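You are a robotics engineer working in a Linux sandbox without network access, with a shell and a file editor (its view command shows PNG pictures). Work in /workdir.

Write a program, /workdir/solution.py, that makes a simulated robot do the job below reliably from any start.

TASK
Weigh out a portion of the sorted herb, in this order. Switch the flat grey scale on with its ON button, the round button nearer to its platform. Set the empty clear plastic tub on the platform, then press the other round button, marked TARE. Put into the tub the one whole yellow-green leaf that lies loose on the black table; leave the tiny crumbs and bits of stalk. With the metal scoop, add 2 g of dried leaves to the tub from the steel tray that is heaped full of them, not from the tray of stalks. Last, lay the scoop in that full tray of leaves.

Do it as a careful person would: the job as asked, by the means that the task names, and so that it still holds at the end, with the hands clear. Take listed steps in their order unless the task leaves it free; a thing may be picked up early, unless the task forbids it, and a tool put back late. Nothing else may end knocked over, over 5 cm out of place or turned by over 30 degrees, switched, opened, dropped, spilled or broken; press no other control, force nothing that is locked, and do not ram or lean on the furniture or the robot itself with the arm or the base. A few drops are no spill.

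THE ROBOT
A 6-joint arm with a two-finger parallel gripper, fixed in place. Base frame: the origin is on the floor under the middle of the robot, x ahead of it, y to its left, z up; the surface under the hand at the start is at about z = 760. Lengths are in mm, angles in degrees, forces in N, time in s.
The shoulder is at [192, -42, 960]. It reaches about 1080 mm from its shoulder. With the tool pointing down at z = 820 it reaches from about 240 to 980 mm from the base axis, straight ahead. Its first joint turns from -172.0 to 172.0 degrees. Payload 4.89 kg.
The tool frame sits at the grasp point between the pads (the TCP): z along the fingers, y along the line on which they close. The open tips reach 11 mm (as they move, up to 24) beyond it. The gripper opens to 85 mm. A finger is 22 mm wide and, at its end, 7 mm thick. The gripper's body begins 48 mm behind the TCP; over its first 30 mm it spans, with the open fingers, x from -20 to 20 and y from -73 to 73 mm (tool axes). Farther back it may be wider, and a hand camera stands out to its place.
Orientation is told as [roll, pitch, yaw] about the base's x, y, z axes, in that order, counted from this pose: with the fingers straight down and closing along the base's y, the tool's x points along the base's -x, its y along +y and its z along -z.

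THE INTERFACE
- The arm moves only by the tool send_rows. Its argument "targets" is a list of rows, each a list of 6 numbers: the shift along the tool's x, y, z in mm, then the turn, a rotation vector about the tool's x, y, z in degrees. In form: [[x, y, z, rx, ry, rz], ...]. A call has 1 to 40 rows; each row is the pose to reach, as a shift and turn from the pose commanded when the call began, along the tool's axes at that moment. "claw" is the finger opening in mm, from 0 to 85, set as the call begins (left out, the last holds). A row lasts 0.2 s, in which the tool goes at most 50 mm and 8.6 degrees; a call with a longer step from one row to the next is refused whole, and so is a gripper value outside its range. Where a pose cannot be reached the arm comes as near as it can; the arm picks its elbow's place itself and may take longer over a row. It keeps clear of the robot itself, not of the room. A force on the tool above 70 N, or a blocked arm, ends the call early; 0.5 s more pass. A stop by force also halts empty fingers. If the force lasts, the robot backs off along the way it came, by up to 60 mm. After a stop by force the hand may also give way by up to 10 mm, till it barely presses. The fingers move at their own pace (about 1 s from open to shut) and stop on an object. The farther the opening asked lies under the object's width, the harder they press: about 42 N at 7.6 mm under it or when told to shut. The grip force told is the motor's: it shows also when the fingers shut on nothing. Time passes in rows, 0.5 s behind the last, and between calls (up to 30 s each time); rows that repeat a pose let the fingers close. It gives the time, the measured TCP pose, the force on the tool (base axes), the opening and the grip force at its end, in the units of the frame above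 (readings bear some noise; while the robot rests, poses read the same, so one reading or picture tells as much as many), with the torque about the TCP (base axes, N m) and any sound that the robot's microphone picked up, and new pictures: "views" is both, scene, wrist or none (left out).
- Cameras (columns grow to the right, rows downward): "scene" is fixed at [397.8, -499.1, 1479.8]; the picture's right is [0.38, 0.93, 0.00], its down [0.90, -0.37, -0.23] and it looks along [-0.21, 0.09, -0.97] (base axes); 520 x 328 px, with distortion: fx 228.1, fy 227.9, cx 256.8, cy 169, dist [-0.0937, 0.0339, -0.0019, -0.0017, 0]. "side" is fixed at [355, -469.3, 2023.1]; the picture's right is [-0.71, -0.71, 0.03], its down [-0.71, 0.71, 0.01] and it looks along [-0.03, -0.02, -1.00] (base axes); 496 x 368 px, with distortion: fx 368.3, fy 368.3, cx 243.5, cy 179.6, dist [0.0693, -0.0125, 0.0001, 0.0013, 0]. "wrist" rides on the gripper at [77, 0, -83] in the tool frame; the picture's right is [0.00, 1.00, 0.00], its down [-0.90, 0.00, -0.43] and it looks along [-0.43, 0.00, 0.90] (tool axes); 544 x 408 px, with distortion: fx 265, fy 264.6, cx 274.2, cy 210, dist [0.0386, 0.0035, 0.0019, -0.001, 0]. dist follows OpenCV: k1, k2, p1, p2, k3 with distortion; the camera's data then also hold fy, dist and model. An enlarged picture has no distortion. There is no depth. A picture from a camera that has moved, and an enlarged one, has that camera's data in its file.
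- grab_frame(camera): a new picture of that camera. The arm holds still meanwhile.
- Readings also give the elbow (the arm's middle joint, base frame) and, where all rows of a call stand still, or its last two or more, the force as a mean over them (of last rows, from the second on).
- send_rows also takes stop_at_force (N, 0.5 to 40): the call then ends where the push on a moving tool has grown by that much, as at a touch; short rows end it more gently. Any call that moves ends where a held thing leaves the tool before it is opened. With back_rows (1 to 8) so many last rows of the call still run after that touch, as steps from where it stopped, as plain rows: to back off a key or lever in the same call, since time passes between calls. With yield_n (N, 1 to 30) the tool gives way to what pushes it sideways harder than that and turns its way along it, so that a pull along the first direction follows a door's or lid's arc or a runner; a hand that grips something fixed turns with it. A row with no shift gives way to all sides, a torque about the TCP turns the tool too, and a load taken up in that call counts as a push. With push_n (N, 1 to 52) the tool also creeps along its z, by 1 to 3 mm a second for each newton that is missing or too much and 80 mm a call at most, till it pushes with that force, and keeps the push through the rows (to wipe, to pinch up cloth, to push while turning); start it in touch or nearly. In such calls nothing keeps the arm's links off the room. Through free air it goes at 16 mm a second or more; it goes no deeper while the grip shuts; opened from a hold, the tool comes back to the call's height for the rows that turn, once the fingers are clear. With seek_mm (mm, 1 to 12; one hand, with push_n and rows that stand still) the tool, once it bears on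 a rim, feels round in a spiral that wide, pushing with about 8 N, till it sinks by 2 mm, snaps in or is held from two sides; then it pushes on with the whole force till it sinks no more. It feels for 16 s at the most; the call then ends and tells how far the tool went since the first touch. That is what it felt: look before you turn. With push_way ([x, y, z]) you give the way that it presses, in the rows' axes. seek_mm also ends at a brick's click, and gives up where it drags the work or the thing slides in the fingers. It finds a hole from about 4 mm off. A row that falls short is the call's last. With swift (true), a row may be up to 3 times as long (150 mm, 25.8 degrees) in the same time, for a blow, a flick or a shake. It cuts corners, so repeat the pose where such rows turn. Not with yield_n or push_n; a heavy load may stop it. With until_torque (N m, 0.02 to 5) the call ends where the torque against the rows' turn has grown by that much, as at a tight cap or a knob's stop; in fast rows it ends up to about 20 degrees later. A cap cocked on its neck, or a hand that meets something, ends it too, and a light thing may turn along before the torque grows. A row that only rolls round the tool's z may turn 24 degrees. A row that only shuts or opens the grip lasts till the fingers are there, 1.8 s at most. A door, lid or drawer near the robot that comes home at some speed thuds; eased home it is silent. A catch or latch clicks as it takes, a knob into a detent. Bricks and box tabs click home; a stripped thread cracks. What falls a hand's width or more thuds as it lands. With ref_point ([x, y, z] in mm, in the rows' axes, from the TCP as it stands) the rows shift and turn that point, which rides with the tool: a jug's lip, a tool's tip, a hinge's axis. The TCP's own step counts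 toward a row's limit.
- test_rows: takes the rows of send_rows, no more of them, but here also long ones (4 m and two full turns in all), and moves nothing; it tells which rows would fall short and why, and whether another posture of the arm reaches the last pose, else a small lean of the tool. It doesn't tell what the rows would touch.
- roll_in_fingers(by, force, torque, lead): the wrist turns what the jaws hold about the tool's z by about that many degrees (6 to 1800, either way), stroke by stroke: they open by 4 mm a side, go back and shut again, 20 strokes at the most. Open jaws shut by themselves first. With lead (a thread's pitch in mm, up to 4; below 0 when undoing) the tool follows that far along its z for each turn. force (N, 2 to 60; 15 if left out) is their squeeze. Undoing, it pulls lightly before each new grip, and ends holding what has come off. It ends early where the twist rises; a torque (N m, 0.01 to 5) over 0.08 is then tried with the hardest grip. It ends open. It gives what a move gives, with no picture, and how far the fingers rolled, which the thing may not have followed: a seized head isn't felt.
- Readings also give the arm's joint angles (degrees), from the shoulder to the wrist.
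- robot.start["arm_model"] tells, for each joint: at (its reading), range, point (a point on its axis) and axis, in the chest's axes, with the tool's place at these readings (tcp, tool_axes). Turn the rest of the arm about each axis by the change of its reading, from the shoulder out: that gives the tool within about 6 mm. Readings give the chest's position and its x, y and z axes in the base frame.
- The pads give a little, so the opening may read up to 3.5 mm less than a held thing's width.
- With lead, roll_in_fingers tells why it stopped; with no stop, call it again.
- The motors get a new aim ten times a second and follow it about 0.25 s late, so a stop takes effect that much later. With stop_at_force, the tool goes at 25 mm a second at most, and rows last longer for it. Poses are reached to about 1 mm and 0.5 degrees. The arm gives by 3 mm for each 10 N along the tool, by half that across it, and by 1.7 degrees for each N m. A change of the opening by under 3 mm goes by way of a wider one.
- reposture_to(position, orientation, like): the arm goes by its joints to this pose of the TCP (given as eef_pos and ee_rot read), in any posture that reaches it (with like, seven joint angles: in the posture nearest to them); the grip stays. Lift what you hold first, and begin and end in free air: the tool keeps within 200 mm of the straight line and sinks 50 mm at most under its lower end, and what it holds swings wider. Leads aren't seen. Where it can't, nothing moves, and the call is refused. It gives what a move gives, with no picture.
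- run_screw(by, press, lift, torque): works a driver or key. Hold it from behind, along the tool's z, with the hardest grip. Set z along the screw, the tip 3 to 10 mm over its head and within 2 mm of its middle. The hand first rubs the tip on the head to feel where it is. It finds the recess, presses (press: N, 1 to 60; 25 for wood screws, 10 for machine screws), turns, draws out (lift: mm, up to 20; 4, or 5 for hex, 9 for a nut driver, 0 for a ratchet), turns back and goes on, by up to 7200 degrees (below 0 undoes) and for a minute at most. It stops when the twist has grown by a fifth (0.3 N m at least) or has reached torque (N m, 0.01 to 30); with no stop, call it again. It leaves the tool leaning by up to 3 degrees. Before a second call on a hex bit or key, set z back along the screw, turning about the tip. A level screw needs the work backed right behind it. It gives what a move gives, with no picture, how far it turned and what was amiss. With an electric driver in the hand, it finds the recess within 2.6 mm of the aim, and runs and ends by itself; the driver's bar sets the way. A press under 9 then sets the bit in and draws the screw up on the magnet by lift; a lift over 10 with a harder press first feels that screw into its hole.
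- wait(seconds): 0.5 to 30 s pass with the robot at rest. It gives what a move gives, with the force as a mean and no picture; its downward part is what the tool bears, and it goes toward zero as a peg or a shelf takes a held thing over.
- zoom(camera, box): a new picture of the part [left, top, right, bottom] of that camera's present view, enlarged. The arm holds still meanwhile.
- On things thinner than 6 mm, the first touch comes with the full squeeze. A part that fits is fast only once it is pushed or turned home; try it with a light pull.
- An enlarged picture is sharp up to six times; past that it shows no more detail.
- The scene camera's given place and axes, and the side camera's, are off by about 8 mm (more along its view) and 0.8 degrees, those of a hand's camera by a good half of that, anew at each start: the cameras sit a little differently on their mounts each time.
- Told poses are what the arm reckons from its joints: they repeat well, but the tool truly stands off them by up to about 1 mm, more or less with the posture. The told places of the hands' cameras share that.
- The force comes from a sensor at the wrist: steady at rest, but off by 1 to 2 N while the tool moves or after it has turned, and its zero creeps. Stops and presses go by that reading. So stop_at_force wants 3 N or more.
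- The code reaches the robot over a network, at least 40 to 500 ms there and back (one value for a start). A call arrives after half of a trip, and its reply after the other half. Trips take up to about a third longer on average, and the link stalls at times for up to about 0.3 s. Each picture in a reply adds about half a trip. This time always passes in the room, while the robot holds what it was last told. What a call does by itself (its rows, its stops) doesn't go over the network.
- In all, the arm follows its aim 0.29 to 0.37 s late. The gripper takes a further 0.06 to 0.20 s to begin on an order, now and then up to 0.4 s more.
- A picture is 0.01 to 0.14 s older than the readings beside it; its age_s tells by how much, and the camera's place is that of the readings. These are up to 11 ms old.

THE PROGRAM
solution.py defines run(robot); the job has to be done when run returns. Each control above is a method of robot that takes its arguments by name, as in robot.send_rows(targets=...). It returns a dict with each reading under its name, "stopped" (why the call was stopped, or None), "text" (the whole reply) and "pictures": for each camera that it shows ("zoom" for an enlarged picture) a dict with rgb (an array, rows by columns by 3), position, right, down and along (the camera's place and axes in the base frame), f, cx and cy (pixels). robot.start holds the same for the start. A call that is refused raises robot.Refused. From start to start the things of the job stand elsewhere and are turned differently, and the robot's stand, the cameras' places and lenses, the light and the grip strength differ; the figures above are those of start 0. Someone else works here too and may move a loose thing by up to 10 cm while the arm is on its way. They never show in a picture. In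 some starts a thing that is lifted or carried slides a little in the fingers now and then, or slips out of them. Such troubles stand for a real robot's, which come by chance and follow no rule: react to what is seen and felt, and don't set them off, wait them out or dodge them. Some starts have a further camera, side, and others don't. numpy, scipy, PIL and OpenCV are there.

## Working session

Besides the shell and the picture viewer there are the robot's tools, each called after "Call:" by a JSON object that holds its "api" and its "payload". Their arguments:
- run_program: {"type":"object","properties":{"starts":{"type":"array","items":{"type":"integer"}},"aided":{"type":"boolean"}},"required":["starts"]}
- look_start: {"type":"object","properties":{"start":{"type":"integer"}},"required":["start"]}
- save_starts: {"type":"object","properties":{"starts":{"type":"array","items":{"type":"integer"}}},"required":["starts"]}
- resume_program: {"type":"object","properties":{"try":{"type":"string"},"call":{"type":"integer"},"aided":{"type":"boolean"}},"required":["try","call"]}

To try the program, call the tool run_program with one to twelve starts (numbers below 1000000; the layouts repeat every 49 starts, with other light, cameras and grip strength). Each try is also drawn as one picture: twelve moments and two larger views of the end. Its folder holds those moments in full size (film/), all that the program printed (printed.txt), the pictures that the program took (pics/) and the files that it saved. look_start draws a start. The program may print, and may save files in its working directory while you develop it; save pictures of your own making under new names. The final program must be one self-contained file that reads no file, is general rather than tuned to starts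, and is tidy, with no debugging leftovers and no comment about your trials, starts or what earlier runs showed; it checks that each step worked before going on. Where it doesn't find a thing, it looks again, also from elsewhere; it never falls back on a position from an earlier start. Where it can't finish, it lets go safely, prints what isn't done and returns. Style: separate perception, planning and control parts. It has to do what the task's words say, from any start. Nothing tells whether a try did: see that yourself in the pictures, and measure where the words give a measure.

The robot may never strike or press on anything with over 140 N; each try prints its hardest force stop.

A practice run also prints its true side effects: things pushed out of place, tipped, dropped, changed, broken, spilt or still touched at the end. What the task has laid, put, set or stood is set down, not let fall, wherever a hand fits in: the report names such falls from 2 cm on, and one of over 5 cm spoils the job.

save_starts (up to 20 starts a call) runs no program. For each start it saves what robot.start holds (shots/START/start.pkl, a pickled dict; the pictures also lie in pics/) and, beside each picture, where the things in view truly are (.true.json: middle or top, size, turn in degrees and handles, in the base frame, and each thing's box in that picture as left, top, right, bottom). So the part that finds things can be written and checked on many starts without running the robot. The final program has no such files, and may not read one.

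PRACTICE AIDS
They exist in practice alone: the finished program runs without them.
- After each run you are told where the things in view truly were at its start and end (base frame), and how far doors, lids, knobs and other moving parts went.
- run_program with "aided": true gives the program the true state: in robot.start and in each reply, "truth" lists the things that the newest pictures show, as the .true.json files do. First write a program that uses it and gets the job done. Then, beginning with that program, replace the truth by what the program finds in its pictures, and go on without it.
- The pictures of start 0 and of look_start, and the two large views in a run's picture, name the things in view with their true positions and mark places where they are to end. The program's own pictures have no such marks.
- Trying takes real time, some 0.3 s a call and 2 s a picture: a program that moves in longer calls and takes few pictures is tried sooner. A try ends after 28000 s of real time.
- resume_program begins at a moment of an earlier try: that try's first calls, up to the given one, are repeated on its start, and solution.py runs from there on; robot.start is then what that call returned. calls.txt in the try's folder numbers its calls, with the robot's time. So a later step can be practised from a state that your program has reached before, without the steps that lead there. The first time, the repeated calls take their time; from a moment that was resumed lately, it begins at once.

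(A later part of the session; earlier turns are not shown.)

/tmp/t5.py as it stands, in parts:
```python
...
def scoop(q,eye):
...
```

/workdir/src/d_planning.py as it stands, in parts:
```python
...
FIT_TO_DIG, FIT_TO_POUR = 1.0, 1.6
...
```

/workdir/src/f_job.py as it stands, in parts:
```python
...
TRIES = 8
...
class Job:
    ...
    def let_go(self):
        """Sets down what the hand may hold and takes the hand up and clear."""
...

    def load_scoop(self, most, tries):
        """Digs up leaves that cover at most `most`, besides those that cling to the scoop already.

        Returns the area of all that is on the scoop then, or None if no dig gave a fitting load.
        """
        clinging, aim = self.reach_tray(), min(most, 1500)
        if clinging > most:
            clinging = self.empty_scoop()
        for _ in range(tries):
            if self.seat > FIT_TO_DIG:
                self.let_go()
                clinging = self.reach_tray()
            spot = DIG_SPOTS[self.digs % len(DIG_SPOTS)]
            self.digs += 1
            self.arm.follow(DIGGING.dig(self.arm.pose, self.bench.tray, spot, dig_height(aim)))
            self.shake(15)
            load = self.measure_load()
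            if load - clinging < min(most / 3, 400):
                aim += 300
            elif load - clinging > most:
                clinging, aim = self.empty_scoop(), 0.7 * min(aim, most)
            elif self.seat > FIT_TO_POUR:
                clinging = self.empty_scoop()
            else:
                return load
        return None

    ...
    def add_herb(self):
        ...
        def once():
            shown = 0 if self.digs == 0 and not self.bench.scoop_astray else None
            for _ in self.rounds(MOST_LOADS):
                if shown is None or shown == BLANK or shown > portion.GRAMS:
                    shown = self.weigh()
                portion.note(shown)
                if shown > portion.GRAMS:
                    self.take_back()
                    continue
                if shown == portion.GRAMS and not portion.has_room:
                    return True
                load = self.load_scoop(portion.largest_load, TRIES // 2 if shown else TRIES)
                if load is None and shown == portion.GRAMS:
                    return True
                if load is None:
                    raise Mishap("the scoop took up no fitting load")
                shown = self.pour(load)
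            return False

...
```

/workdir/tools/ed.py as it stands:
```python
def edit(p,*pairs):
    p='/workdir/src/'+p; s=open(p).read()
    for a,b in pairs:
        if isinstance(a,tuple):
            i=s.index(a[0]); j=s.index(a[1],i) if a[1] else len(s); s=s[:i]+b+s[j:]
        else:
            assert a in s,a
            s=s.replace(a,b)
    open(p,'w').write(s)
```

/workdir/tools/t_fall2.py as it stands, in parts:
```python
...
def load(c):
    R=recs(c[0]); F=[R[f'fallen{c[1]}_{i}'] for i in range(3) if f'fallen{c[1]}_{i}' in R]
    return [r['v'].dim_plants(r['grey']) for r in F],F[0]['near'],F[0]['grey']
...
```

```bash
cd /workdir && cp -r src dev/src_046 && python3 - <<'E'
exec(open('/workdir/tools/ed.py').read())
edit('f_job.py',
('''    def load_scoop(self, most, tries):
        """Digs up leaves that cover at most `most`, besides those that cling to the scoop already.

        Returns the area of all that is on the scoop then, or None if no dig gave a fitting load.
        """''','''    def load_scoop(self, most, needed):
        """Digs up leaves that cover at most `most`, besides those that cling to the scoop already.

        Returns the area of all that is on the scoop then, or None if no dig gave a fitting load.
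        A load that is not `needed` gets fewer digs, and no new grip on the scoop.
        """'''),
('''        for _ in range(tries):
            if self.seat > FIT_TO_DIG:
                self.let_go()''','''        for _ in range(TRIES if needed else TRIES // 2):
            if self.seat > FIT_TO_DIG:
                if not needed:
                    break
                self.let_go()'''),
('self.load_scoop(portion.largest_load, TRIES // 2 if shown else TRIES)','self.load_scoop(portion.largest_load, needed=shown < portion.GRAMS)'),
)
E
./build.sh aid2 r3
```

```text
1981 solution.py
```

Call:
{"api": "run_program", "payload": {"starts": [50,51,53,55,57,59,60,62,65,66,68,69], "aided": true}}

```text
start 50: the program ran to its end; ended at 462 s after 221 calls; force stops 0; side effects: none; picture: runs/047_start50/film.png
truly, at the start (base frame, mm): weighing tub middle [484.0, -551.0, 782.0], turned 96.0 degrees; scale platform top [581.0, -300.0, 781.0], turned -90.0 degrees; stemmed leaf middle [605.0, -164.0, 763.0], turned -108.0 degrees; tea scoop middle [438.0, -159.0, 777.0], turned -4.0 degrees; herb tray middle [841.0, -6.0, 782.0], turned -90.0 degrees; herb tray top [841.0, -6.0, 763.0], turned -90.0 degrees
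truly, at the end (base frame, mm): scale power button middle [484.0, -313.0, 777.0], slid to -0.0 (shut 0.0, open 2.0); weighing tub middle [581.0, -300.0, 803.0], turned -179.0 degrees; scale platform top [581.0, -298.0, 781.0], turned -90.0 degrees; scale tare button middle [462.0, -313.0, 777.0], slid to -0.0 (shut 0.0, open 2.0); stemmed leaf middle [568.0, -328.0, 787.0], turned -113.0 degrees; tea scoop middle [817.0, -10.0, 792.0], turned -149.0 degrees; herb tray middle [841.0, -6.0, 782.0], turned -90.0 degrees; herb tray top [841.0, -6.0, 763.0], turned -90.0 degrees; kitchen scale middle [550.0, -298.0, 770.0], turned -90.0 degrees; leaf crumb middle [700.0, -380.0, 761.0], turned -80.0 degrees; stalk end middle [652.0, -202.0, 761.0], turned 60.0 degrees; small screw lid middle [660.0, -640.0, 767.0], turned -90.0 degrees; stalk tray middle [866.0, -235.0, 782.0], turned -90.0 degrees; open packing jar middle [725.0, -715.0, 812.0], turned -75.0 degrees; syrup pump middle [903.0, -630.0, 924.0], slid to -0.0 (shut 0.0, open 13.0)
truly, parts that move: scale tare button slides from 0 (shut) to 2 (open) mm: -0 at the start, -0 to 1.3 on the way, -0 at the end; scale power button slides from 0 (shut) to 2 (open) mm: -0 at the start, -0 to 1.2 on the way, -0 at the end; syrup pump slides from 0 (shut) to 13 (open) mm: -0 at the start, -0 to -0 on the way, -0 at the end
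Done: the leaf and 2 g of dried leaves are in the tub, and the scoop lies in the tray.
G 37 1060 -93 =0 121 1175 -569 =0 38 632 -462 =0 417 377 20 598 928 -430 =2 269 580 -539 =2 432 ~1.6 364 519 area 2601

start 51: the program ran to its end; ended at 490 s after 237 calls; force stops 0; side effects: none; picture: runs/047_start51/film.png
truly, at the start (base frame, mm): scale power button middle [226.0, -600.0, 777.0], slid to -0.0 (shut 0.0, open 2.0); weighing tub middle [93.0, -698.0, 782.0], turned 41.0 degrees; scale platform top [305.0, -658.0, 781.0], turned -135.0 degrees; scale tare button middle [210.0, -584.0, 777.0], slid to -0.0 (shut 0.0, open 2.0); stemmed leaf middle [331.0, -368.0, 763.0], turned -155.0 degrees; tea scoop middle [445.0, -425.0, 777.0], turned 33.0 degrees; herb tray middle [697.0, -634.0, 782.0], turned -135.0 degrees; herb tray top [697.0, -634.0, 763.0], turned -135.0 degrees; kitchen scale middle [283.0, -636.0, 770.0], turned -135.0 degrees; stalk end middle [425.0, -639.0, 761.0], turned 15.0 degrees
truly, at the end (base frame, mm): scale power button middle [226.0, -600.0, 777.0], slid to -0.0 (shut 0.0, open 2.0); weighing tub middle [306.0, -660.0, 803.0], turned -45.0 degrees; scale platform top [305.0, -658.0, 781.0], turned -135.0 degrees; scale tare button middle [210.0, -584.0, 777.0], slid to -0.0 (shut 0.0, open 2.0); stemmed leaf middle [291.0, -675.0, 787.0], turned -155.0 degrees; tea scoop middle [679.0, -623.0, 790.0], turned 164.0 degrees; herb tray middle [697.0, -634.0, 782.0], turned -135.0 degrees; herb tray top [697.0, -634.0, 763.0], turned -135.0 degrees; kitchen scale middle [283.0, -636.0, 770.0], turned -135.0 degrees; leaf crumb middle [332.0, -799.0, 761.0], turned -125.0 degrees; stalk end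 middle [425.0, -639.0, 761.0], turned 15.0 degrees; small screw lid middle [120.0, -955.0, 767.0], turned -135.0 degrees; stalk tray middle [552.0, -814.0, 782.0], turned -135.0 degrees; open packing jar middle [113.0, -1054.0, 812.0], turned -120.0 degrees; syrup pump middle [299.0, -1119.0, 924.0], slid to -0.0 (shut 0.0, open 13.0)
truly, parts that move: scale power button slides from 0 (shut) to 2 (open) mm: -0 at the start, -0 to 1.4 on the way, -0 at the end; scale tare button slides from 0 (shut) to 2 (open) mm: -0 at the start, -0 to 1.3 on the way, -0 at the end; syrup pump slides from 0 (shut) to 13 (open) mm: -0 at the start, -0 to -0 on the way, -0 at the end
Done: the leaf and 2 g of dried leaves are in the tub, and the scoop lies in the tray.
G G 48 941 -41 =0 43 1556 417 501 501 997 -133 =2 129 284 764 531 596 557 684 area 2724

start 53: the program ran to its end; ended at 435 s after 214 calls; force stops 0; side effects: none; picture: runs/047_start53/film.png
truly, at the start (base frame, mm): scale power button middle [584.0, -265.0, 777.0], slid to -0.0 (shut 0.0, open 2.0); weighing tub middle [503.0, -633.0, 782.0], turned -84.0 degrees; scale platform top [681.0, -250.0, 781.0], turned -90.0 degrees; scale tare button middle [562.0, -265.0, 777.0], slid to -0.0 (shut 0.0, open 2.0); stemmed leaf middle [598.0, -19.0, 763.0], turned 137.0 degrees; tea scoop middle [587.0, 220.0, 777.0], turned 122.0 degrees; herb tray middle [941.0, 44.0, 782.0], turned -90.0 degrees; herb tray top [941.0, 44.0, 763.0], turned -90.0 degrees; stalk end middle [739.0, 42.0, 761.0], turned -55.0 degrees; stalk end middle [752.0, -152.0, 761.0], turned 60.0 degrees; stalk end middle [740.0, 214.0, 761.0], turned 10.0 degrees; kitchen scale middle [650.0, -250.0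, 770.0], turned -90.0 degrees; leaf jar middle [888.0, 291.0, 886.0], turned -78.0 degrees
truly, at the end (base frame, mm): scale power button middle [584.0, -265.0, 777.0], slid to -0.0 (shut 0.0, open 2.0); weighing tub middle [684.0, -249.0, 803.0], turned 0.0 degrees; scale platform top [681.0, -250.0, 781.0], turned -90.0 degrees; scale tare button middle [562.0, -265.0, 777.0], slid to -0.0 (shut 0.0, open 2.0); stemmed leaf middle [687.0, -272.0, 787.0], turned 139.0 degrees; tea scoop middle [922.0, 42.0, 792.0], turned -149.0 degrees; herb tray middle [941.0, 44.0, 782.0], turned -90.0 degrees; herb tray top [941.0, 44.0, 763.0], turned -90.0 degrees; kitchen scale middle [650.0, -250.0, 770.0], turned -90.0 degrees; leaf crumb middle [800.0, -330.0, 761.0], turned -80.0 degrees; stalk end middle [752.0, -152.0, 761.0], turned 60.0 degrees; small screw lid middle [760.0, -590.0, 767.0], turned -90.0 degrees; stalk tray middle [966.0, -185.0, 782.0], turned -90.0 degrees; open packing jar middle [825.0, -665.0, 812.0], turned -75.0 degrees; syrup pump middle [1003.0, -580.0, 924.0], slid to -0.0 (shut 0.0, open 13.0)
truly, parts that move: scale power button slides from 0 (shut) to 2 (open) mm: -0 at the start, -0 to 1.3 on the way, -0 at the end; scale tare button slides from 0 (shut) to 2 (open) mm: -0 at the start, -0 to 1.4 on the way, -0 at the end; syrup pump slides from 0 (shut) to 13 (open) mm: -0 at the start, -0 to -0 on the way, -0 at the end
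Done: the leaf and 2 g of dried leaves are in the tub, and the scoop lies in the tray.
G G 69 1140 -18 =0 24 918 ~1.6 -22 =2 24 area 2424

start 55: the program ran to its end; ended at 2 s after 2 calls; force stops 0; side effects: none; picture: runs/047_start55/film.png
truly, at the start (base frame, mm): scale power button middle [190.0, -635.0, 777.0], slid to -0.0 (shut 0.0, open 2.0); weighing tub middle [21.0, -816.0, 782.0], turned -133.0 degrees; scale platform top [270.0, -694.0, 781.0], turned -135.0 degrees; scale tare button middle [175.0, -620.0, 777.0], slid to -0.0 (shut 0.0, open 2.0); stemmed leaf middle [538.0, -423.0, 763.0], turned 20.0 degrees; tea scoop middle [380.0, -390.0, 777.0], turned 73.0 degrees; herb tray middle [661.0, -670.0, 782.0], turned -135.0 degrees; herb tray top [661.0, -670.0, 763.0], turned -135.0 degrees; filter bag pack middle [-212.0, -1061.0, 773.0]; small screw lid middle [85.0, -990.0, 767.0], turned -135.0 degrees
truly, at the end (base frame, mm): scale power button middle [190.0, -635.0, 777.0], slid to -0.0 (shut 0.0, open 2.0); weighing tub middle [21.0, -816.0, 782.0], turned -133.0 degrees; scale platform top [270.0, -694.0, 781.0], turned -135.0 degrees; scale tare button middle [175.0, -620.0, 777.0], slid to -0.0 (shut 0.0, open 2.0); stemmed leaf middle [538.0, -423.0, 763.0], turned 20.0 degrees; tea scoop middle [380.0, -390.0, 777.0], turned 73.0 degrees; herb tray middle [661.0, -670.0, 782.0], turned -135.0 degrees; herb tray top [661.0, -670.0, 763.0], turned -135.0 degrees; filter bag pack middle [-212.0, -1061.0, 773.0]; small screw lid middle [85.0, -990.0, 767.0], turned -135.0 degrees
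truly, parts that move: scale power button slides from 0 (shut) to 2 (open) mm: -0 at the start, -0 to -0 on the way, -0 at the end; scale tare button slides from 0 (shut) to 2 (open) mm: -0 at the start, -0 to -0 on the way, -0 at the end
Stopped: a pose was out of reach. Not done: finding the scale and the trays; switching the scale on; setting the tub on the platform; taring; putting the whole leaf into the tub; adding 2 g of dried leaves; laying the scoop in the tray; checking the portion at the end.

start 57: the program ran to its end; ended at 291 s after 174 calls; force stops 0; side effects: none; picture: runs/047_start57/film.png
truly, at the start (base frame, mm): scale power button middle [533.0, -315.0, 777.0], slid to -0.0 (shut 0.0, open 2.0); weighing tub middle [463.0, -588.0, 782.0], turned 158.0 degrees; scale platform top [631.0, -300.0, 781.0], turned -90.0 degrees; scale tare button middle [512.0, -315.0, 777.0], slid to -0.0 (shut 0.0, open 2.0); stemmed leaf middle [502.0, -174.0, 763.0], turned 22.0 degrees; tea scoop middle [590.0, 113.0, 777.0], turned -57.0 degrees; herb tray middle [891.0, -6.0, 782.0], turned -90.0 degrees; herb tray top [891.0, -6.0, 763.0], turned -90.0 degrees; kitchen scale middle [600.0, -300.0, 770.0], turned -90.0 degrees; stalk end middle [702.0, -202.0, 761.0], turned 60.0 degrees; stalk end middle [689.0, -9.0, 761.0], turned -55.0 degrees; stalk end middle [690.0, 164.0, 761.0], turned 10.0 degrees; stalk tray middle [916.0, -236.0, 782.0], turned -90.0 degrees
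truly, at the end (base frame, mm): scale power button middle [533.0, -315.0, 777.0], slid to -0.0 (shut 0.0, open 2.0); weighing tub middle [632.0, -301.0, 803.0], turned -179.0 degrees; scale platform top [631.0, -300.0, 781.0], turned -90.0 degrees; scale tare button middle [512.0, -315.0, 777.0], slid to -0.0 (shut 0.0, open 2.0); stemmed leaf middle [632.0, -325.0, 787.0], turned 43.0 degrees; tea scoop middle [872.0, -6.0, 792.0], turned -151.0 degrees; herb tray middle [891.0, -6.0, 782.0], turned -90.0 degrees; herb tray top [891.0, -6.0, 763.0], turned -90.0 degrees; kitchen scale middle [600.0, -300.0, 770.0], turned -90.0 degrees; leaf crumb middle [750.0, -380.0, 761.0], turned -80.0 degrees; stalk end middle [702.0, -202.0, 761.0], turned 60.0 degrees; small screw lid middle [710.0, -640.0, 767.0], turned -90.0 degrees; stalk tray middle [916.0, -236.0, 782.0], turned -90.0 degrees; open packing jar middle [775.0, -715.0, 812.0], turned -75.0 degrees; syrup pump middle [953.0, -630.0, 924.0], slid to -0.0 (shut 0.0, open 13.0)
truly, parts that move: scale power button slides from 0 (shut) to 2 (open) mm: -0 at the start, -0 to 1.2 on the way, -0 at the end; scale tare button slides from 0 (shut) to 2 (open) mm: -0 at the start, -0 to 1.2 on the way, -0 at the end; syrup pump slides from 0 (shut) to 13 (open) mm: -0 at the start, -0 to -0 on the way, -0 at the end
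Done: the leaf and 2 g of dried leaves are in the tub, and the scoop lies in the tray.
G 88 967 -238 =0 129 1264 -0 =2 59 area 3299

start 59: the program ran to its end; ended at 400 s after 213 calls; force stops 0; side effects: none; picture: runs/047_start59/film.png
truly, at the start (base frame, mm): weighing tub middle [553.0, -627.0, 782.0], turned -128.0 degrees; scale platform top [681.0, -300.0, 781.0], turned -90.0 degrees; stemmed leaf middle [622.0, -44.0, 763.0], turned 82.0 degrees; tea scoop middle [615.0, 216.0, 777.0], turned -99.0 degrees; herb tray middle [941.0, -6.0, 782.0], turned -90.0 degrees; herb tray top [941.0, -6.0, 763.0], turned -90.0 degrees
truly, at the end (base frame, mm): scale power button middle [584.0, -315.0, 777.0], slid to -0.0 (shut 0.0, open 2.0); weighing tub middle [683.0, -300.0, 803.0], turned -180.0 degrees; scale platform top [681.0, -300.0, 781.0], turned -90.0 degrees; scale tare button middle [562.0, -315.0, 777.0], slid to -0.0 (shut 0.0, open 2.0); stemmed leaf middle [684.0, -325.0, 787.0], turned 83.0 degrees; tea scoop middle [922.0, -7.0, 789.0], turned -151.0 degrees; herb tray middle [941.0, -6.0, 782.0], turned -90.0 degrees; herb tray top [941.0, -6.0, 763.0], turned -90.0 degrees; kitchen scale middle [650.0, -300.0, 770.0], turned -90.0 degrees; leaf crumb middle [800.0, -380.0, 761.0], turned -80.0 degrees; stalk end middle [752.0, -202.0, 761.0], turned 60.0 degrees; small screw lid middle [760.0, -640.0, 767.0], turned -90.0 degrees; stalk tray middle [966.0, -235.0, 782.0], turned -90.0 degrees; open packing jar middle [825.0, -715.0, 812.0], turned -75.0 degrees; syrup pump middle [1003.0, -630.0, 924.0], slid to -0.0 (shut 0.0, open 13.0)
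truly, parts that move: scale power button slides from 0 (shut) to 2 (open) mm: -0 at the start, -0 to 1.2 on the way, -0 at the end; scale tare button slides from 0 (shut) to 2 (open) mm: -0 at the start, -0 to 1.3 on the way, -0 at the end; syrup pump slides from 0 (shut) to 13 (open) mm: -0 at the start, -0 to -0 on the way, -0 at the end
Done: the leaf and 2 g of dried leaves are in the tub, and the scoop lies in the tray.
G G 25 1111 -36 =0 18 1303 -41 =2 32 area 3302

start 60: the program ran to its end; ended at 465 s after 229 calls; force stops 0; side effects: none; picture: runs/047_start60/film.png
truly, at the start (base frame, mm): scale power button middle [226.0, -529.0, 777.0], slid to -0.0 (shut 0.0, open 2.0); weighing tub middle [6.0, -637.0, 782.0], turned -92.0 degrees; scale platform top [305.0, -588.0, 781.0], turned -135.0 degrees; scale tare button middle [210.0, -514.0, 777.0], slid to -0.0 (shut 0.0, open 2.0); stemmed leaf middle [423.0, -432.0, 763.0], turned -34.0 degrees; tea scoop middle [620.0, -167.0, 777.0], turned 164.0 degrees; herb tray middle [697.0, -563.0, 782.0], turned -135.0 degrees; herb tray top [697.0, -563.0, 763.0], turned -135.0 degrees; kitchen scale middle [283.0, -566.0, 770.0], turned -135.0 degrees
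truly, at the end (base frame, mm): scale power button middle [226.0, -529.0, 777.0], slid to -0.0 (shut 0.0, open 2.0); weighing tub middle [305.0, -589.0, 803.0], turned 136.0 degrees; scale platform top [305.0, -588.0, 781.0], turned -135.0 degrees; scale tare button middle [210.0, -514.0, 777.0], slid to -0.0 (shut 0.0, open 2.0); stemmed leaf middle [289.0, -605.0, 787.0], turned -32.0 degrees; tea scoop middle [682.0, -550.0, 790.0], turned 164.0 degrees; herb tray middle [697.0, -563.0, 782.0], turned -135.0 degrees; herb tray top [697.0, -563.0, 763.0], turned -135.0 degrees; kitchen scale middle [283.0, -566.0, 770.0], turned -135.0 degrees; leaf crumb middle [332.0, -728.0, 761.0], turned -125.0 degrees; stalk end middle [425.0, -569.0, 761.0], turned 15.0 degrees; small screw lid middle [120.0, -884.0, 767.0], turned -135.0 degrees; stalk tray middle [552.0, -743.0, 782.0], turned -135.0 degrees; open packing jar middle [113.0, -983.0, 812.0], turned -120.0 degrees; syrup pump middle [299.0, -1048.0, 924.0], slid to -0.0 (shut 0.0, open 13.0)
truly, parts that move: scale power button slides from 0 (shut) to 2 (open) mm: -0 at the start, -0 to 1.2 on the way, -0 at the end; scale tare button slides from 0 (shut) to 2 (open) mm: -0 at the start, -0 to 1.2 on the way, -0 at the end; syrup pump slides from 0 (shut) to 13 (open) mm: -0 at the start, -0 to -0 on the way, -0 at the end
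Done: the leaf and 2 g of dried leaves are in the tub, and the scoop lies in the tray.
G 73 1230 -150 =0 71 508 -539 =0 577 493 799 559 1238 -1302 =2 1127 ~1.1 232 ~1.1 887 area 2435

start 62: the program ran to its end; ended at 303 s after 169 calls; force stops 0; side effects: none; picture: runs/047_start62/film.png
truly, at the start (base frame, mm): scale power button middle [534.0, -315.0, 777.0], slid to -0.0 (shut 0.0, open 2.0); weighing tub middle [446.0, -603.0, 782.0], turned 1.0 degrees; scale platform top [631.0, -300.0, 781.0], turned -90.0 degrees; scale tare button middle [512.0, -315.0, 777.0], slid to -0.0 (shut 0.0, open 2.0); stemmed leaf middle [639.0, 84.0, 763.0], turned -129.0 degrees; tea scoop middle [509.0, 12.0, 777.0], turned -127.0 degrees; herb tray middle [891.0, -6.0, 782.0], turned -90.0 degrees; herb tray top [891.0, -6.0, 763.0], turned -90.0 degrees
truly, at the end (base frame, mm): scale power button middle [534.0, -315.0, 777.0], slid to -0.0 (shut 0.0, open 2.0); weighing tub middle [632.0, -300.0, 803.0], turned 0.0 degrees; scale platform top [631.0, -300.0, 781.0], turned -90.0 degrees; scale tare button middle [512.0, -315.0, 777.0], slid to -0.0 (shut 0.0, open 2.0); stemmed leaf middle [633.0, -321.0, 787.0], turned -129.0 degrees; tea scoop middle [874.0, -8.0, 792.0], turned -152.0 degrees; herb tray middle [891.0, -6.0, 782.0], turned -90.0 degrees; herb tray top [891.0, -6.0, 763.0], turned -90.0 degrees; kitchen scale middle [600.0, -300.0, 770.0], turned -90.0 degrees; leaf crumb middle [750.0, -380.0, 761.0], turned -80.0 degrees; stalk end middle [702.0, -202.0, 761.0], turned 60.0 degrees; small screw lid middle [710.0, -640.0, 767.0], turned -90.0 degrees; stalk tray middle [916.0, -235.0, 782.0], turned -90.0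 degrees; open packing jar middle [775.0, -715.0, 812.0], turned -75.0 degrees; syrup pump middle [953.0, -630.0, 924.0], slid to -0.0 (shut 0.0, open 13.0)
truly, parts that move: scale power button slides from 0 (shut) to 2 (open) mm: -0 at the start, -0 to 1.3 on the way, -0 at the end; scale tare button slides from 0 (shut) to 2 (open) mm: -0 at the start, -0 to 1.2 on the way, -0 at the end; syrup pump slides from 0 (shut) to 13 (open) mm: -0 at the start, -0 to -0 on the way, -0 at the end
Done: the leaf and 2 g of dried leaves are in the tub, and the scoop lies in the tray.
G 26 1508 -805 =0 928 2157 -564 =2 530 area 2925

start 65: the program ran to its end; ended at 368 s after 186 calls; force stops 0; side effects: whole leaf was dropped, not set down; stemmed leaf was let fall 10 cm into its place; picture: runs/047_start65/film.png
truly, at the start (base frame, mm): scale power button middle [483.0, -215.0, 777.0], slid to -0.0 (shut 0.0, open 2.0); weighing tub middle [443.0, -550.0, 782.0], turned 159.0 degrees; scale platform top [581.0, -200.0, 781.0], turned -90.0 degrees; scale tare button middle [462.0, -215.0, 777.0], slid to -0.0 (shut 0.0, open 2.0); stemmed leaf middle [606.0, -37.0, 763.0], turned -14.0 degrees; tea scoop middle [455.0, 93.0, 777.0], turned 130.0 degrees; herb tray middle [841.0, 94.0, 782.0], turned -90.0 degrees; herb tray top [841.0, 94.0, 763.0], turned -90.0 degrees; kitchen scale middle [550.0, -200.0, 770.0], turned -90.0 degrees
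truly, at the end (base frame, mm): scale power button middle [483.0, -215.0, 777.0], slid to -0.0 (shut 0.0, open 2.0); weighing tub middle [582.0, -201.0, 803.0], turned -180.0 degrees; scale platform top [581.0, -200.0, 781.0], turned -90.0 degrees; scale tare button middle [462.0, -215.0, 777.0], slid to -0.0 (shut 0.0, open 2.0); stemmed leaf middle [594.0, -101.0, 763.0], turned -51.0 degrees; tea scoop middle [455.0, 93.0, 777.0], turned 130.0 degrees; herb tray middle [841.0, 94.0, 782.0], turned -90.0 degrees; herb tray top [841.0, 94.0, 763.0], turned -90.0 degrees; kitchen scale middle [550.0, -200.0, 770.0], turned -90.0 degrees; leaf crumb middle [700.0, -280.0, 761.0], turned -80.0 degrees; stalk end middle [652.0, -102.0, 761.0], turned 60.0 degrees; small screw lid middle [660.0, -540.0, 767.0], turned -90.0 degrees; stalk tray middle [866.0, -136.0, 782.0], turned -90.0 degrees; open packing jar middle [725.0, -615.0, 812.0], turned -75.0 degrees; syrup pump middle [903.0, -530.0, 924.0], slid to -0.0 (shut 0.0, open 13.0)
truly, parts that move: scale power button slides from 0 (shut) to 2 (open) mm: -0 at the start, -0 to 1.3 on the way, -0 at the end; scale tare button slides from 0 (shut) to 2 (open) mm: -0 at the start, -0 to 1.2 on the way, -0 at the end; syrup pump slides from 0 (shut) to 13 (open) mm: -0 at the start, -0 to -0 on the way, -0 at the end
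Stopped: the leaf was not found. Not done: putting the whole leaf into the tub; adding 2 g of dried leaves; laying the scoop in the tray; checking the portion at the end.
area -638

start 66: the program ran to its end; ended at 390 s after 214 calls; force stops 0; side effects: none; picture: runs/047_start66/film.png
truly, at the start (base frame, mm): scale power button middle [190.0, -635.0, 777.0], slid to -0.0 (shut 0.0, open 2.0); weighing tub middle [-1.0, -849.0, 782.0], turned 35.0 degrees; scale platform top [269.0, -694.0, 781.0], turned -135.0 degrees; scale tare button middle [175.0, -620.0, 777.0], slid to -0.0 (shut 0.0, open 2.0); stemmed leaf middle [387.0, -470.0, 763.0], turned -19.0 degrees; tea scoop middle [411.0, -336.0, 777.0], turned -38.0 degrees; herb tray middle [661.0, -670.0, 782.0], turned -135.0 degrees; herb tray top [661.0, -670.0, 763.0], turned -135.0 degrees
truly, at the end (base frame, mm): scale power button middle [190.0, -635.0, 777.0], slid to -0.0 (shut 0.0, open 2.0); weighing tub middle [269.0, -696.0, 803.0], turned -45.0 degrees; scale platform top [269.0, -694.0, 781.0], turned -135.0 degrees; scale tare button middle [175.0, -620.0, 777.0], slid to -0.0 (shut 0.0, open 2.0); stemmed leaf middle [252.0, -712.0, 787.0], turned -20.0 degrees; tea scoop middle [643.0, -658.0, 793.0], turned 165.0 degrees; herb tray middle [661.0, -670.0, 782.0], turned -135.0 degrees; herb tray top [661.0, -670.0, 763.0], turned -135.0 degrees; kitchen scale middle [247.0, -672.0, 770.0], turned -135.0 degrees; leaf crumb middle [297.0, -834.0, 761.0], turned -125.0 degrees; stalk end middle [389.0, -675.0, 761.0], turned 15.0 degrees; small screw lid middle [85.0, -990.0, 767.0], turned -135.0 degrees; stalk tray middle [517.0, -850.0,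 782.0], turned -135.0 degrees; open packing jar middle [78.0, -1089.0, 812.0], turned -120.0 degrees; syrup pump middle [264.0, -1155.0, 924.0], slid to -0.0 (shut 0.0, open 13.0)
truly, parts that move: scale power button slides from 0 (shut) to 2 (open) mm: -0 at the start, -0 to 1.3 on the way, -0 at the end; scale tare button slides from 0 (shut) to 2 (open) mm: -0 at the start, -0 to 1.3 on the way, -0 at the end; syrup pump slides from 0 (shut) to 13 (open) mm: -0 at the start, -0 to -0 on the way, -0 at the end
Done: the leaf and 2 g of dried leaves are in the tub, and the scoop lies in the tray.
G 74 1547 -37 =0 60 1043 344 648 546 682 -489 =0 585 1095 -386 =2 507 area 2650

start 68: the program ran to its end; ended at 332 s after 193 calls; force stops 0; side effects: none; picture: runs/047_start68/film.png
truly, at the start (base frame, mm): scale power button middle [533.0, -265.0, 777.0], slid to -0.0 (shut 0.0, open 2.0); weighing tub middle [524.0, -605.0, 782.0], turned -100.0 degrees; scale platform top [631.0, -250.0, 781.0], turned -90.0 degrees; scale tare button middle [512.0, -265.0, 777.0], slid to -0.0 (shut 0.0, open 2.0); stemmed leaf middle [538.0, -29.0, 763.0], turned 157.0 degrees; tea scoop middle [568.0, -108.0, 777.0], turned 7.0 degrees; herb tray middle [891.0, 44.0, 782.0], turned -90.0 degrees; herb tray top [891.0, 44.0, 763.0], turned -90.0 degrees; kitchen scale middle [600.0, -250.0, 770.0], turned -90.0 degrees
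truly, at the end (base frame, mm): scale power button middle [533.0, -265.0, 777.0], slid to -0.0 (shut 0.0, open 2.0); weighing tub middle [630.0, -250.0, 803.0], turned -180.0 degrees; scale platform top [631.0, -250.0, 781.0], turned -90.0 degrees; scale tare button middle [512.0, -265.0, 777.0], slid to -0.0 (shut 0.0, open 2.0); stemmed leaf middle [633.0, -269.0, 787.0], turned -180.0 degrees; tea scoop middle [875.0, 40.0, 790.0], turned -151.0 degrees; herb tray middle [891.0, 44.0, 782.0], turned -90.0 degrees; herb tray top [891.0, 44.0, 763.0], turned -90.0 degrees; kitchen scale middle [600.0, -250.0, 770.0], turned -90.0 degrees; leaf crumb middle [750.0, -330.0, 761.0], turned -80.0 degrees; stalk end middle [702.0, -152.0, 761.0], turned 60.0 degrees; small screw lid middle [710.0, -590.0, 767.0], turned -90.0 degrees; stalk tray middle [916.0, -186.0, 782.0], turned -90.0 degrees; open packing jar middle [775.0, -665.0, 812.0], turned -75.0 degrees; syrup pump middle [953.0, -580.0, 924.0], slid to -0.0 (shut 0.0, open 13.0)
truly, parts that move: scale power button slides from 0 (shut) to 2 (open) mm: -0 at the start, -0 to 1.3 on the way, -0 at the end; scale tare button slides from 0 (shut) to 2 (open) mm: -0 at the start, -0 to 1.3 on the way, -0 at the end; syrup pump slides from 0 (shut) to 13 (open) mm: -0 at the start, -0 to -0 on the way, -0 at the end
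Done: the leaf and 2 g of dried leaves are in the tub, and the scoop lies in the tray.
G G 46 1191 -38 =0 80 1300 -57 =2 97 area 3112

start 69: the program ran to its end; ended at 88 s after 53 calls; force stops 0; side effects: none; picture: runs/047_start69/film.png
truly, at the start (base frame, mm): scale power button middle [534.0, -315.0, 777.0], slid to -0.0 (shut 0.0, open 2.0); weighing tub middle [536.0, -638.0, 782.0], turned -39.0 degrees; scale platform top [631.0, -300.0, 781.0], turned -90.0 degrees; scale tare button middle [512.0, -315.0, 777.0], slid to -0.0 (shut 0.0, open 2.0); stemmed leaf middle [642.0, -12.0, 763.0], turned -29.0 degrees; tea scoop middle [560.0, 201.0, 777.0], turned -44.0 degrees; herb tray middle [891.0, -6.0, 782.0], turned -90.0 degrees; herb tray top [891.0, -6.0, 763.0], turned -90.0 degrees; stalk end middle [689.0, -8.0, 761.0], turned -55.0 degrees; stalk end middle [702.0, -202.0, 761.0], turned 60.0 degrees; leaf jar middle [838.0, 241.0, 886.0], turned -78.0 degrees; kitchen scale middle [600.0, -300.0, 770.0], turned -90.0 degrees
truly, at the end (base frame, mm): weighing tub middle [536.0, -638.0, 782.0], turned -39.0 degrees; scale platform top [631.0, -300.0, 781.0], turned -90.0 degrees; stemmed leaf middle [642.0, -12.0, 763.0], turned -29.0 degrees; tea scoop middle [560.0, 201.0, 777.0], turned -44.0 degrees; herb tray middle [891.0, -6.0, 782.0], turned -90.0 degrees; herb tray top [891.0, -6.0, 763.0], turned -90.0 degrees
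truly, parts that move: scale power button slides from 0 (shut) to 2 (open) mm: -0 at the start, -0 to -0 on the way, -0 at the end; scale tare button slides from 0 (shut) to 2 (open) mm: -0 at the start, -0 to -0 on the way, -0 at the end; syrup pump slides from 0 (shut) to 13 (open) mm: -0 at the start, -0 to -0 on the way, -0 at the end
Stopped: stopped in row 20: the arm was blocked; the commanded pose is now the measured one. Not done: finding the scale and the trays; switching the scale on; setting the tub on the platform; taring; putting the whole leaf into the tub; adding 2 g of dried leaves; laying the scoop in the tray; checking the portion at the end.
```

```bash
cd /workdir; cat runs/047_start55/log.txt | cut -c1-330; cat runs/047_start55/calls.txt | cut -c1-300; echo; cat runs/047_start69/log.txt | cut -c1-200; cat runs/047_start69/calls.txt | cut -c1-120 | awk 'NR<=60'; echo; sed -n '/> add_leaf/,$p' runs/047_start65/log.txt | grep -v "no:" | cut -c1-150 | head -60
```

```text
0s #0 > survey
   REACH 0, 50.5, 93.7, 90.0, -118.7] elbow: [-73.0, -257.9, 1269.9] out of reach, approached as far as the arm can: row 1 (row 1: the arm would meet the robot's body; short by 34.0 mm and 0.0 degrees) joints  [-118.7, 43.2, 0.0, 50.5, 93.7, 90.0, -118.7]
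MISHAP a pose was out of reach
1s #1 survey raised FellShort('a pose was out of reach')
1s #1 > let_go
2s #2 p0   grip = 85.30
1 1.1 s send_rows
2 2.4 s send_rows

0s #0 > survey
19s #12 p6   calibrate = [[-0.6, -6.1, -9.0, -0.3, -0.4, -0.3],P(635,-304,0 y0 p0 r0 s0.28)]
35s #22 p11   calibrate = [[-0.4, -6.1, -8.8, -0.3, -0.5, -0.1],P(635,-305,0 y-0 p0 r0 s0.28)]
55s #36 p18   calibrate = [[-0.6, -5.6, -8.7, -0.2, -0.4, -0.2],P(635,-305,0 y0 p0 r0 s0.28)]
81s #50 p25   calibrate = [[-0.1, -5.8, -9.0, -0.3, -0.6, 0.4],P(635,-305,0 y-1 p0 r0 s0.27)]
   stop: stopped in row 20: the arm was blocked; the commanded pose is now the measured one [376.2, 357.5, 1112.1] [1.4, -7.1, -0.4]
MISHAP stopped in row 20: the arm was blocked; the commanded pose is now the measured one
86s #52 survey raised Mishap('stopped in row 20: the arm was blocked; the commanded pose is now the measured one')
86s #52 > let_go
88s #53 p26   grip = 85.30
1 1.1 s send_rows
2 1.3 s grab_frame
3 2.7 s test_rows
4 5.7 s send_rows
5 6.0 s test_rows
6 10.1 s send_rows
7 10.4 s test_rows
8 13.6 s send_rows
9 13.9 s test_rows
10 17.0 s send_rows
11 17.4 s test_rows
12 18.7 s send_rows
13 19.2 s test_rows
14 22.3 s send_rows
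15 22.6 s test_rows
16 25.8 s send_rows
17 26.2 s test_rows
18 29.4 s send_rows
19 29.7 s test_rows
20 33.0 s send_rows
21 33.3 s test_rows
22 34.7 s send_rows
23 35.1 s test_rows
24 38.3 s send_rows
25 38.7 s test_rows
26 41.0 s send_rows
27 41.5 s test_rows
28 43.1 s send_rows
29 43.4 s test_rows
30 46.6 s send_rows
31 46.9 s test_rows
32 50.1 s send_rows
33 50.5 s test_rows
34 53.6 s send_rows
35 53.9 s test_rows
36 55.3 s send_rows
37 55.7 s test_rows
38 59.7 s send_rows
39 60.2 s test_rows
40 65.6 s send_rows
41 66.0 s test_rows
42 68.9 s send_rows
43 69.3 s test_rows
44 72.6 s send_rows
45 72.9 s test_rows
46 76.1 s send_rows
47 76.4 s test_rows
48 79.6 s send_rows
49 79.9 s test_rows
50 81.2 s send_rows
51 81.7 s test_rows
52 86.3 s send_rows
53 87.6 s send_rows

101s #51 > add_leaf
101s #51 > seek scoop
112s #57 p28   seek = P(445,107,28 y309 p0 r11 s0.72)
112s #57 > seek leaf
118s #59 p29   find_leaf = None
122s #61 p30   find_leaf = P(608,-37,0 y-14 p-0 r-0 s0.82)
125s #63 p31   find_leaf = P(608,-37,0 y-15 p-0 r-0 s0.97)
125s #63 p31   seek = P(608,-37,0 y-15 p-0 r-0 s0.97)
125s #63 > close_in leaf
130s #66 p32   find_leaf = P(608,-37,0 y-14 p-0 r-0 s0.99)
134s #67 p33   find_leaf = P(608,-37,0 y-14 p-0 r-0 s1.00)
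136s #68 p34   find_leaf = None
139s #69 > seek leaf
141s #71 p35   find_leaf = P(608,-38,0 y-14 p-0 r-0 s0.98)
141s #71 p35   seek = P(608,-38,0 y-14 p-0 r-0 s0.98)
146s #74 p36   find_leaf = P(608,-37,0 y-14 p-0 r-0 s0.98)
150s #75 p37   find_leaf = P(607,-37,0 y-14 p-0 r-0 s1.00)
153s #76 p38   find_leaf = None
156s #77 > seek leaf
158s #79 p39   find_leaf = P(608,-37,0 y-14 p-0 r-0 s0.98)
158s #79 p39   seek = P(608,-37,0 y-14 p-0 r-0 s0.98)
163s #82 p40   find_leaf = P(608,-37,0 y-15 p-0 r-0 s0.99)
167s #83 p41   find_leaf = P(607,-37,0 y-14 p-0 r-0 s1.00)
170s #84 p42   find_leaf = None
170s #84 p42   close_in = [Grasp(Pose[607.5, -37.0, 786.9][180.0, 0.0, 165.9] c1),P(607,-37,0 y-14 p-0 r-0 s1.00)]
   stop: stopped in row 4: the force on the tool changed by as much as was asked; the commanded pos [608.1, -38.0, 782.3] [0.2, 0.2, 0.1]
175s #87 p42   grip = 25.60
   stop: stopped in row 5: the held thing left the tool; the commanded pose is now the measured one [600.3, -95.4, 859.2] [-0.3, -0.8, -0.4]
    ['heard: thud']
MISHAP what the fingers held slipped out of them
179s #89 > let_go
181s #90 p42   grip = 33.60
183s #91 > place_tub
183s #91 > seek tub
185s #93 p43   find_tub = P(582,-201,21 y0 p0 r0 s0.76)
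185s #93 p43   seek = P(582,-201,21 y0 p0 r0 s0.76)
190s #96 > seek leaf
195s #98 p46   find_leaf = P(590,-79,0 y31 p-0 r-0 s1.00)
195s #98 p46   seek = P(590,-79,0 y31 p-0 r-0 s1.00)
195s #98 > close_in leaf
202s #101 p47   find_leaf = P(589,-79,0 y30 p-0 r-0 s0.98)
206s #102 p48   find_leaf = P(589,-79,0 y31 p-0 r-0 s0.93)
209s #103 p49   find_leaf = P(590,-79,0 y32 p-0 r-0 s0.90)
209s #103 p49   close_in = [Grasp(Pose[589.5, -78.5, 786.9][180.0, 0.0, 87.1] c118),P(590,-79,0 y32 p-0 r-0 s0.90)]
   stop: stopped in row 5: the force on the tool changed by as much as was asked; the commanded pos [589.3, -78.8, 780.1] [-0.1, 0.6, 0.9]
214s #106 p49   grip = 20.40
MISHAP the fingers did not get a good hold of the leaf
214s #106 > let_go
216s #107 p49   grip = 34.40
218s #108 > place_tub
218s #108 > seek tub
222s #110 p50   find_tub = P(582,-201,21 y0 p0 r0 s0.76)
222s #110 p50   seek = P(582,-201,21 y0 p0 r0 s0.76)
226s #113 > seek leaf
232s #115 p53   find_leaf = P(594,-100,0 y-42 p-0 r-0 s0.74)
232s #115 p53   seek = P(594,-100,0 y-42 p-0 r-0 s0.74)
232s #115 > close_in leaf
239s #118 p54   find_leaf = P(595,-101,0 y-48 p-0 r-0 s0.82)
243s #119 p55   find_leaf = P(595,-101,0 y-48 p-0 r-0 s0.79)
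246s #120 p56   find_leaf = None
```

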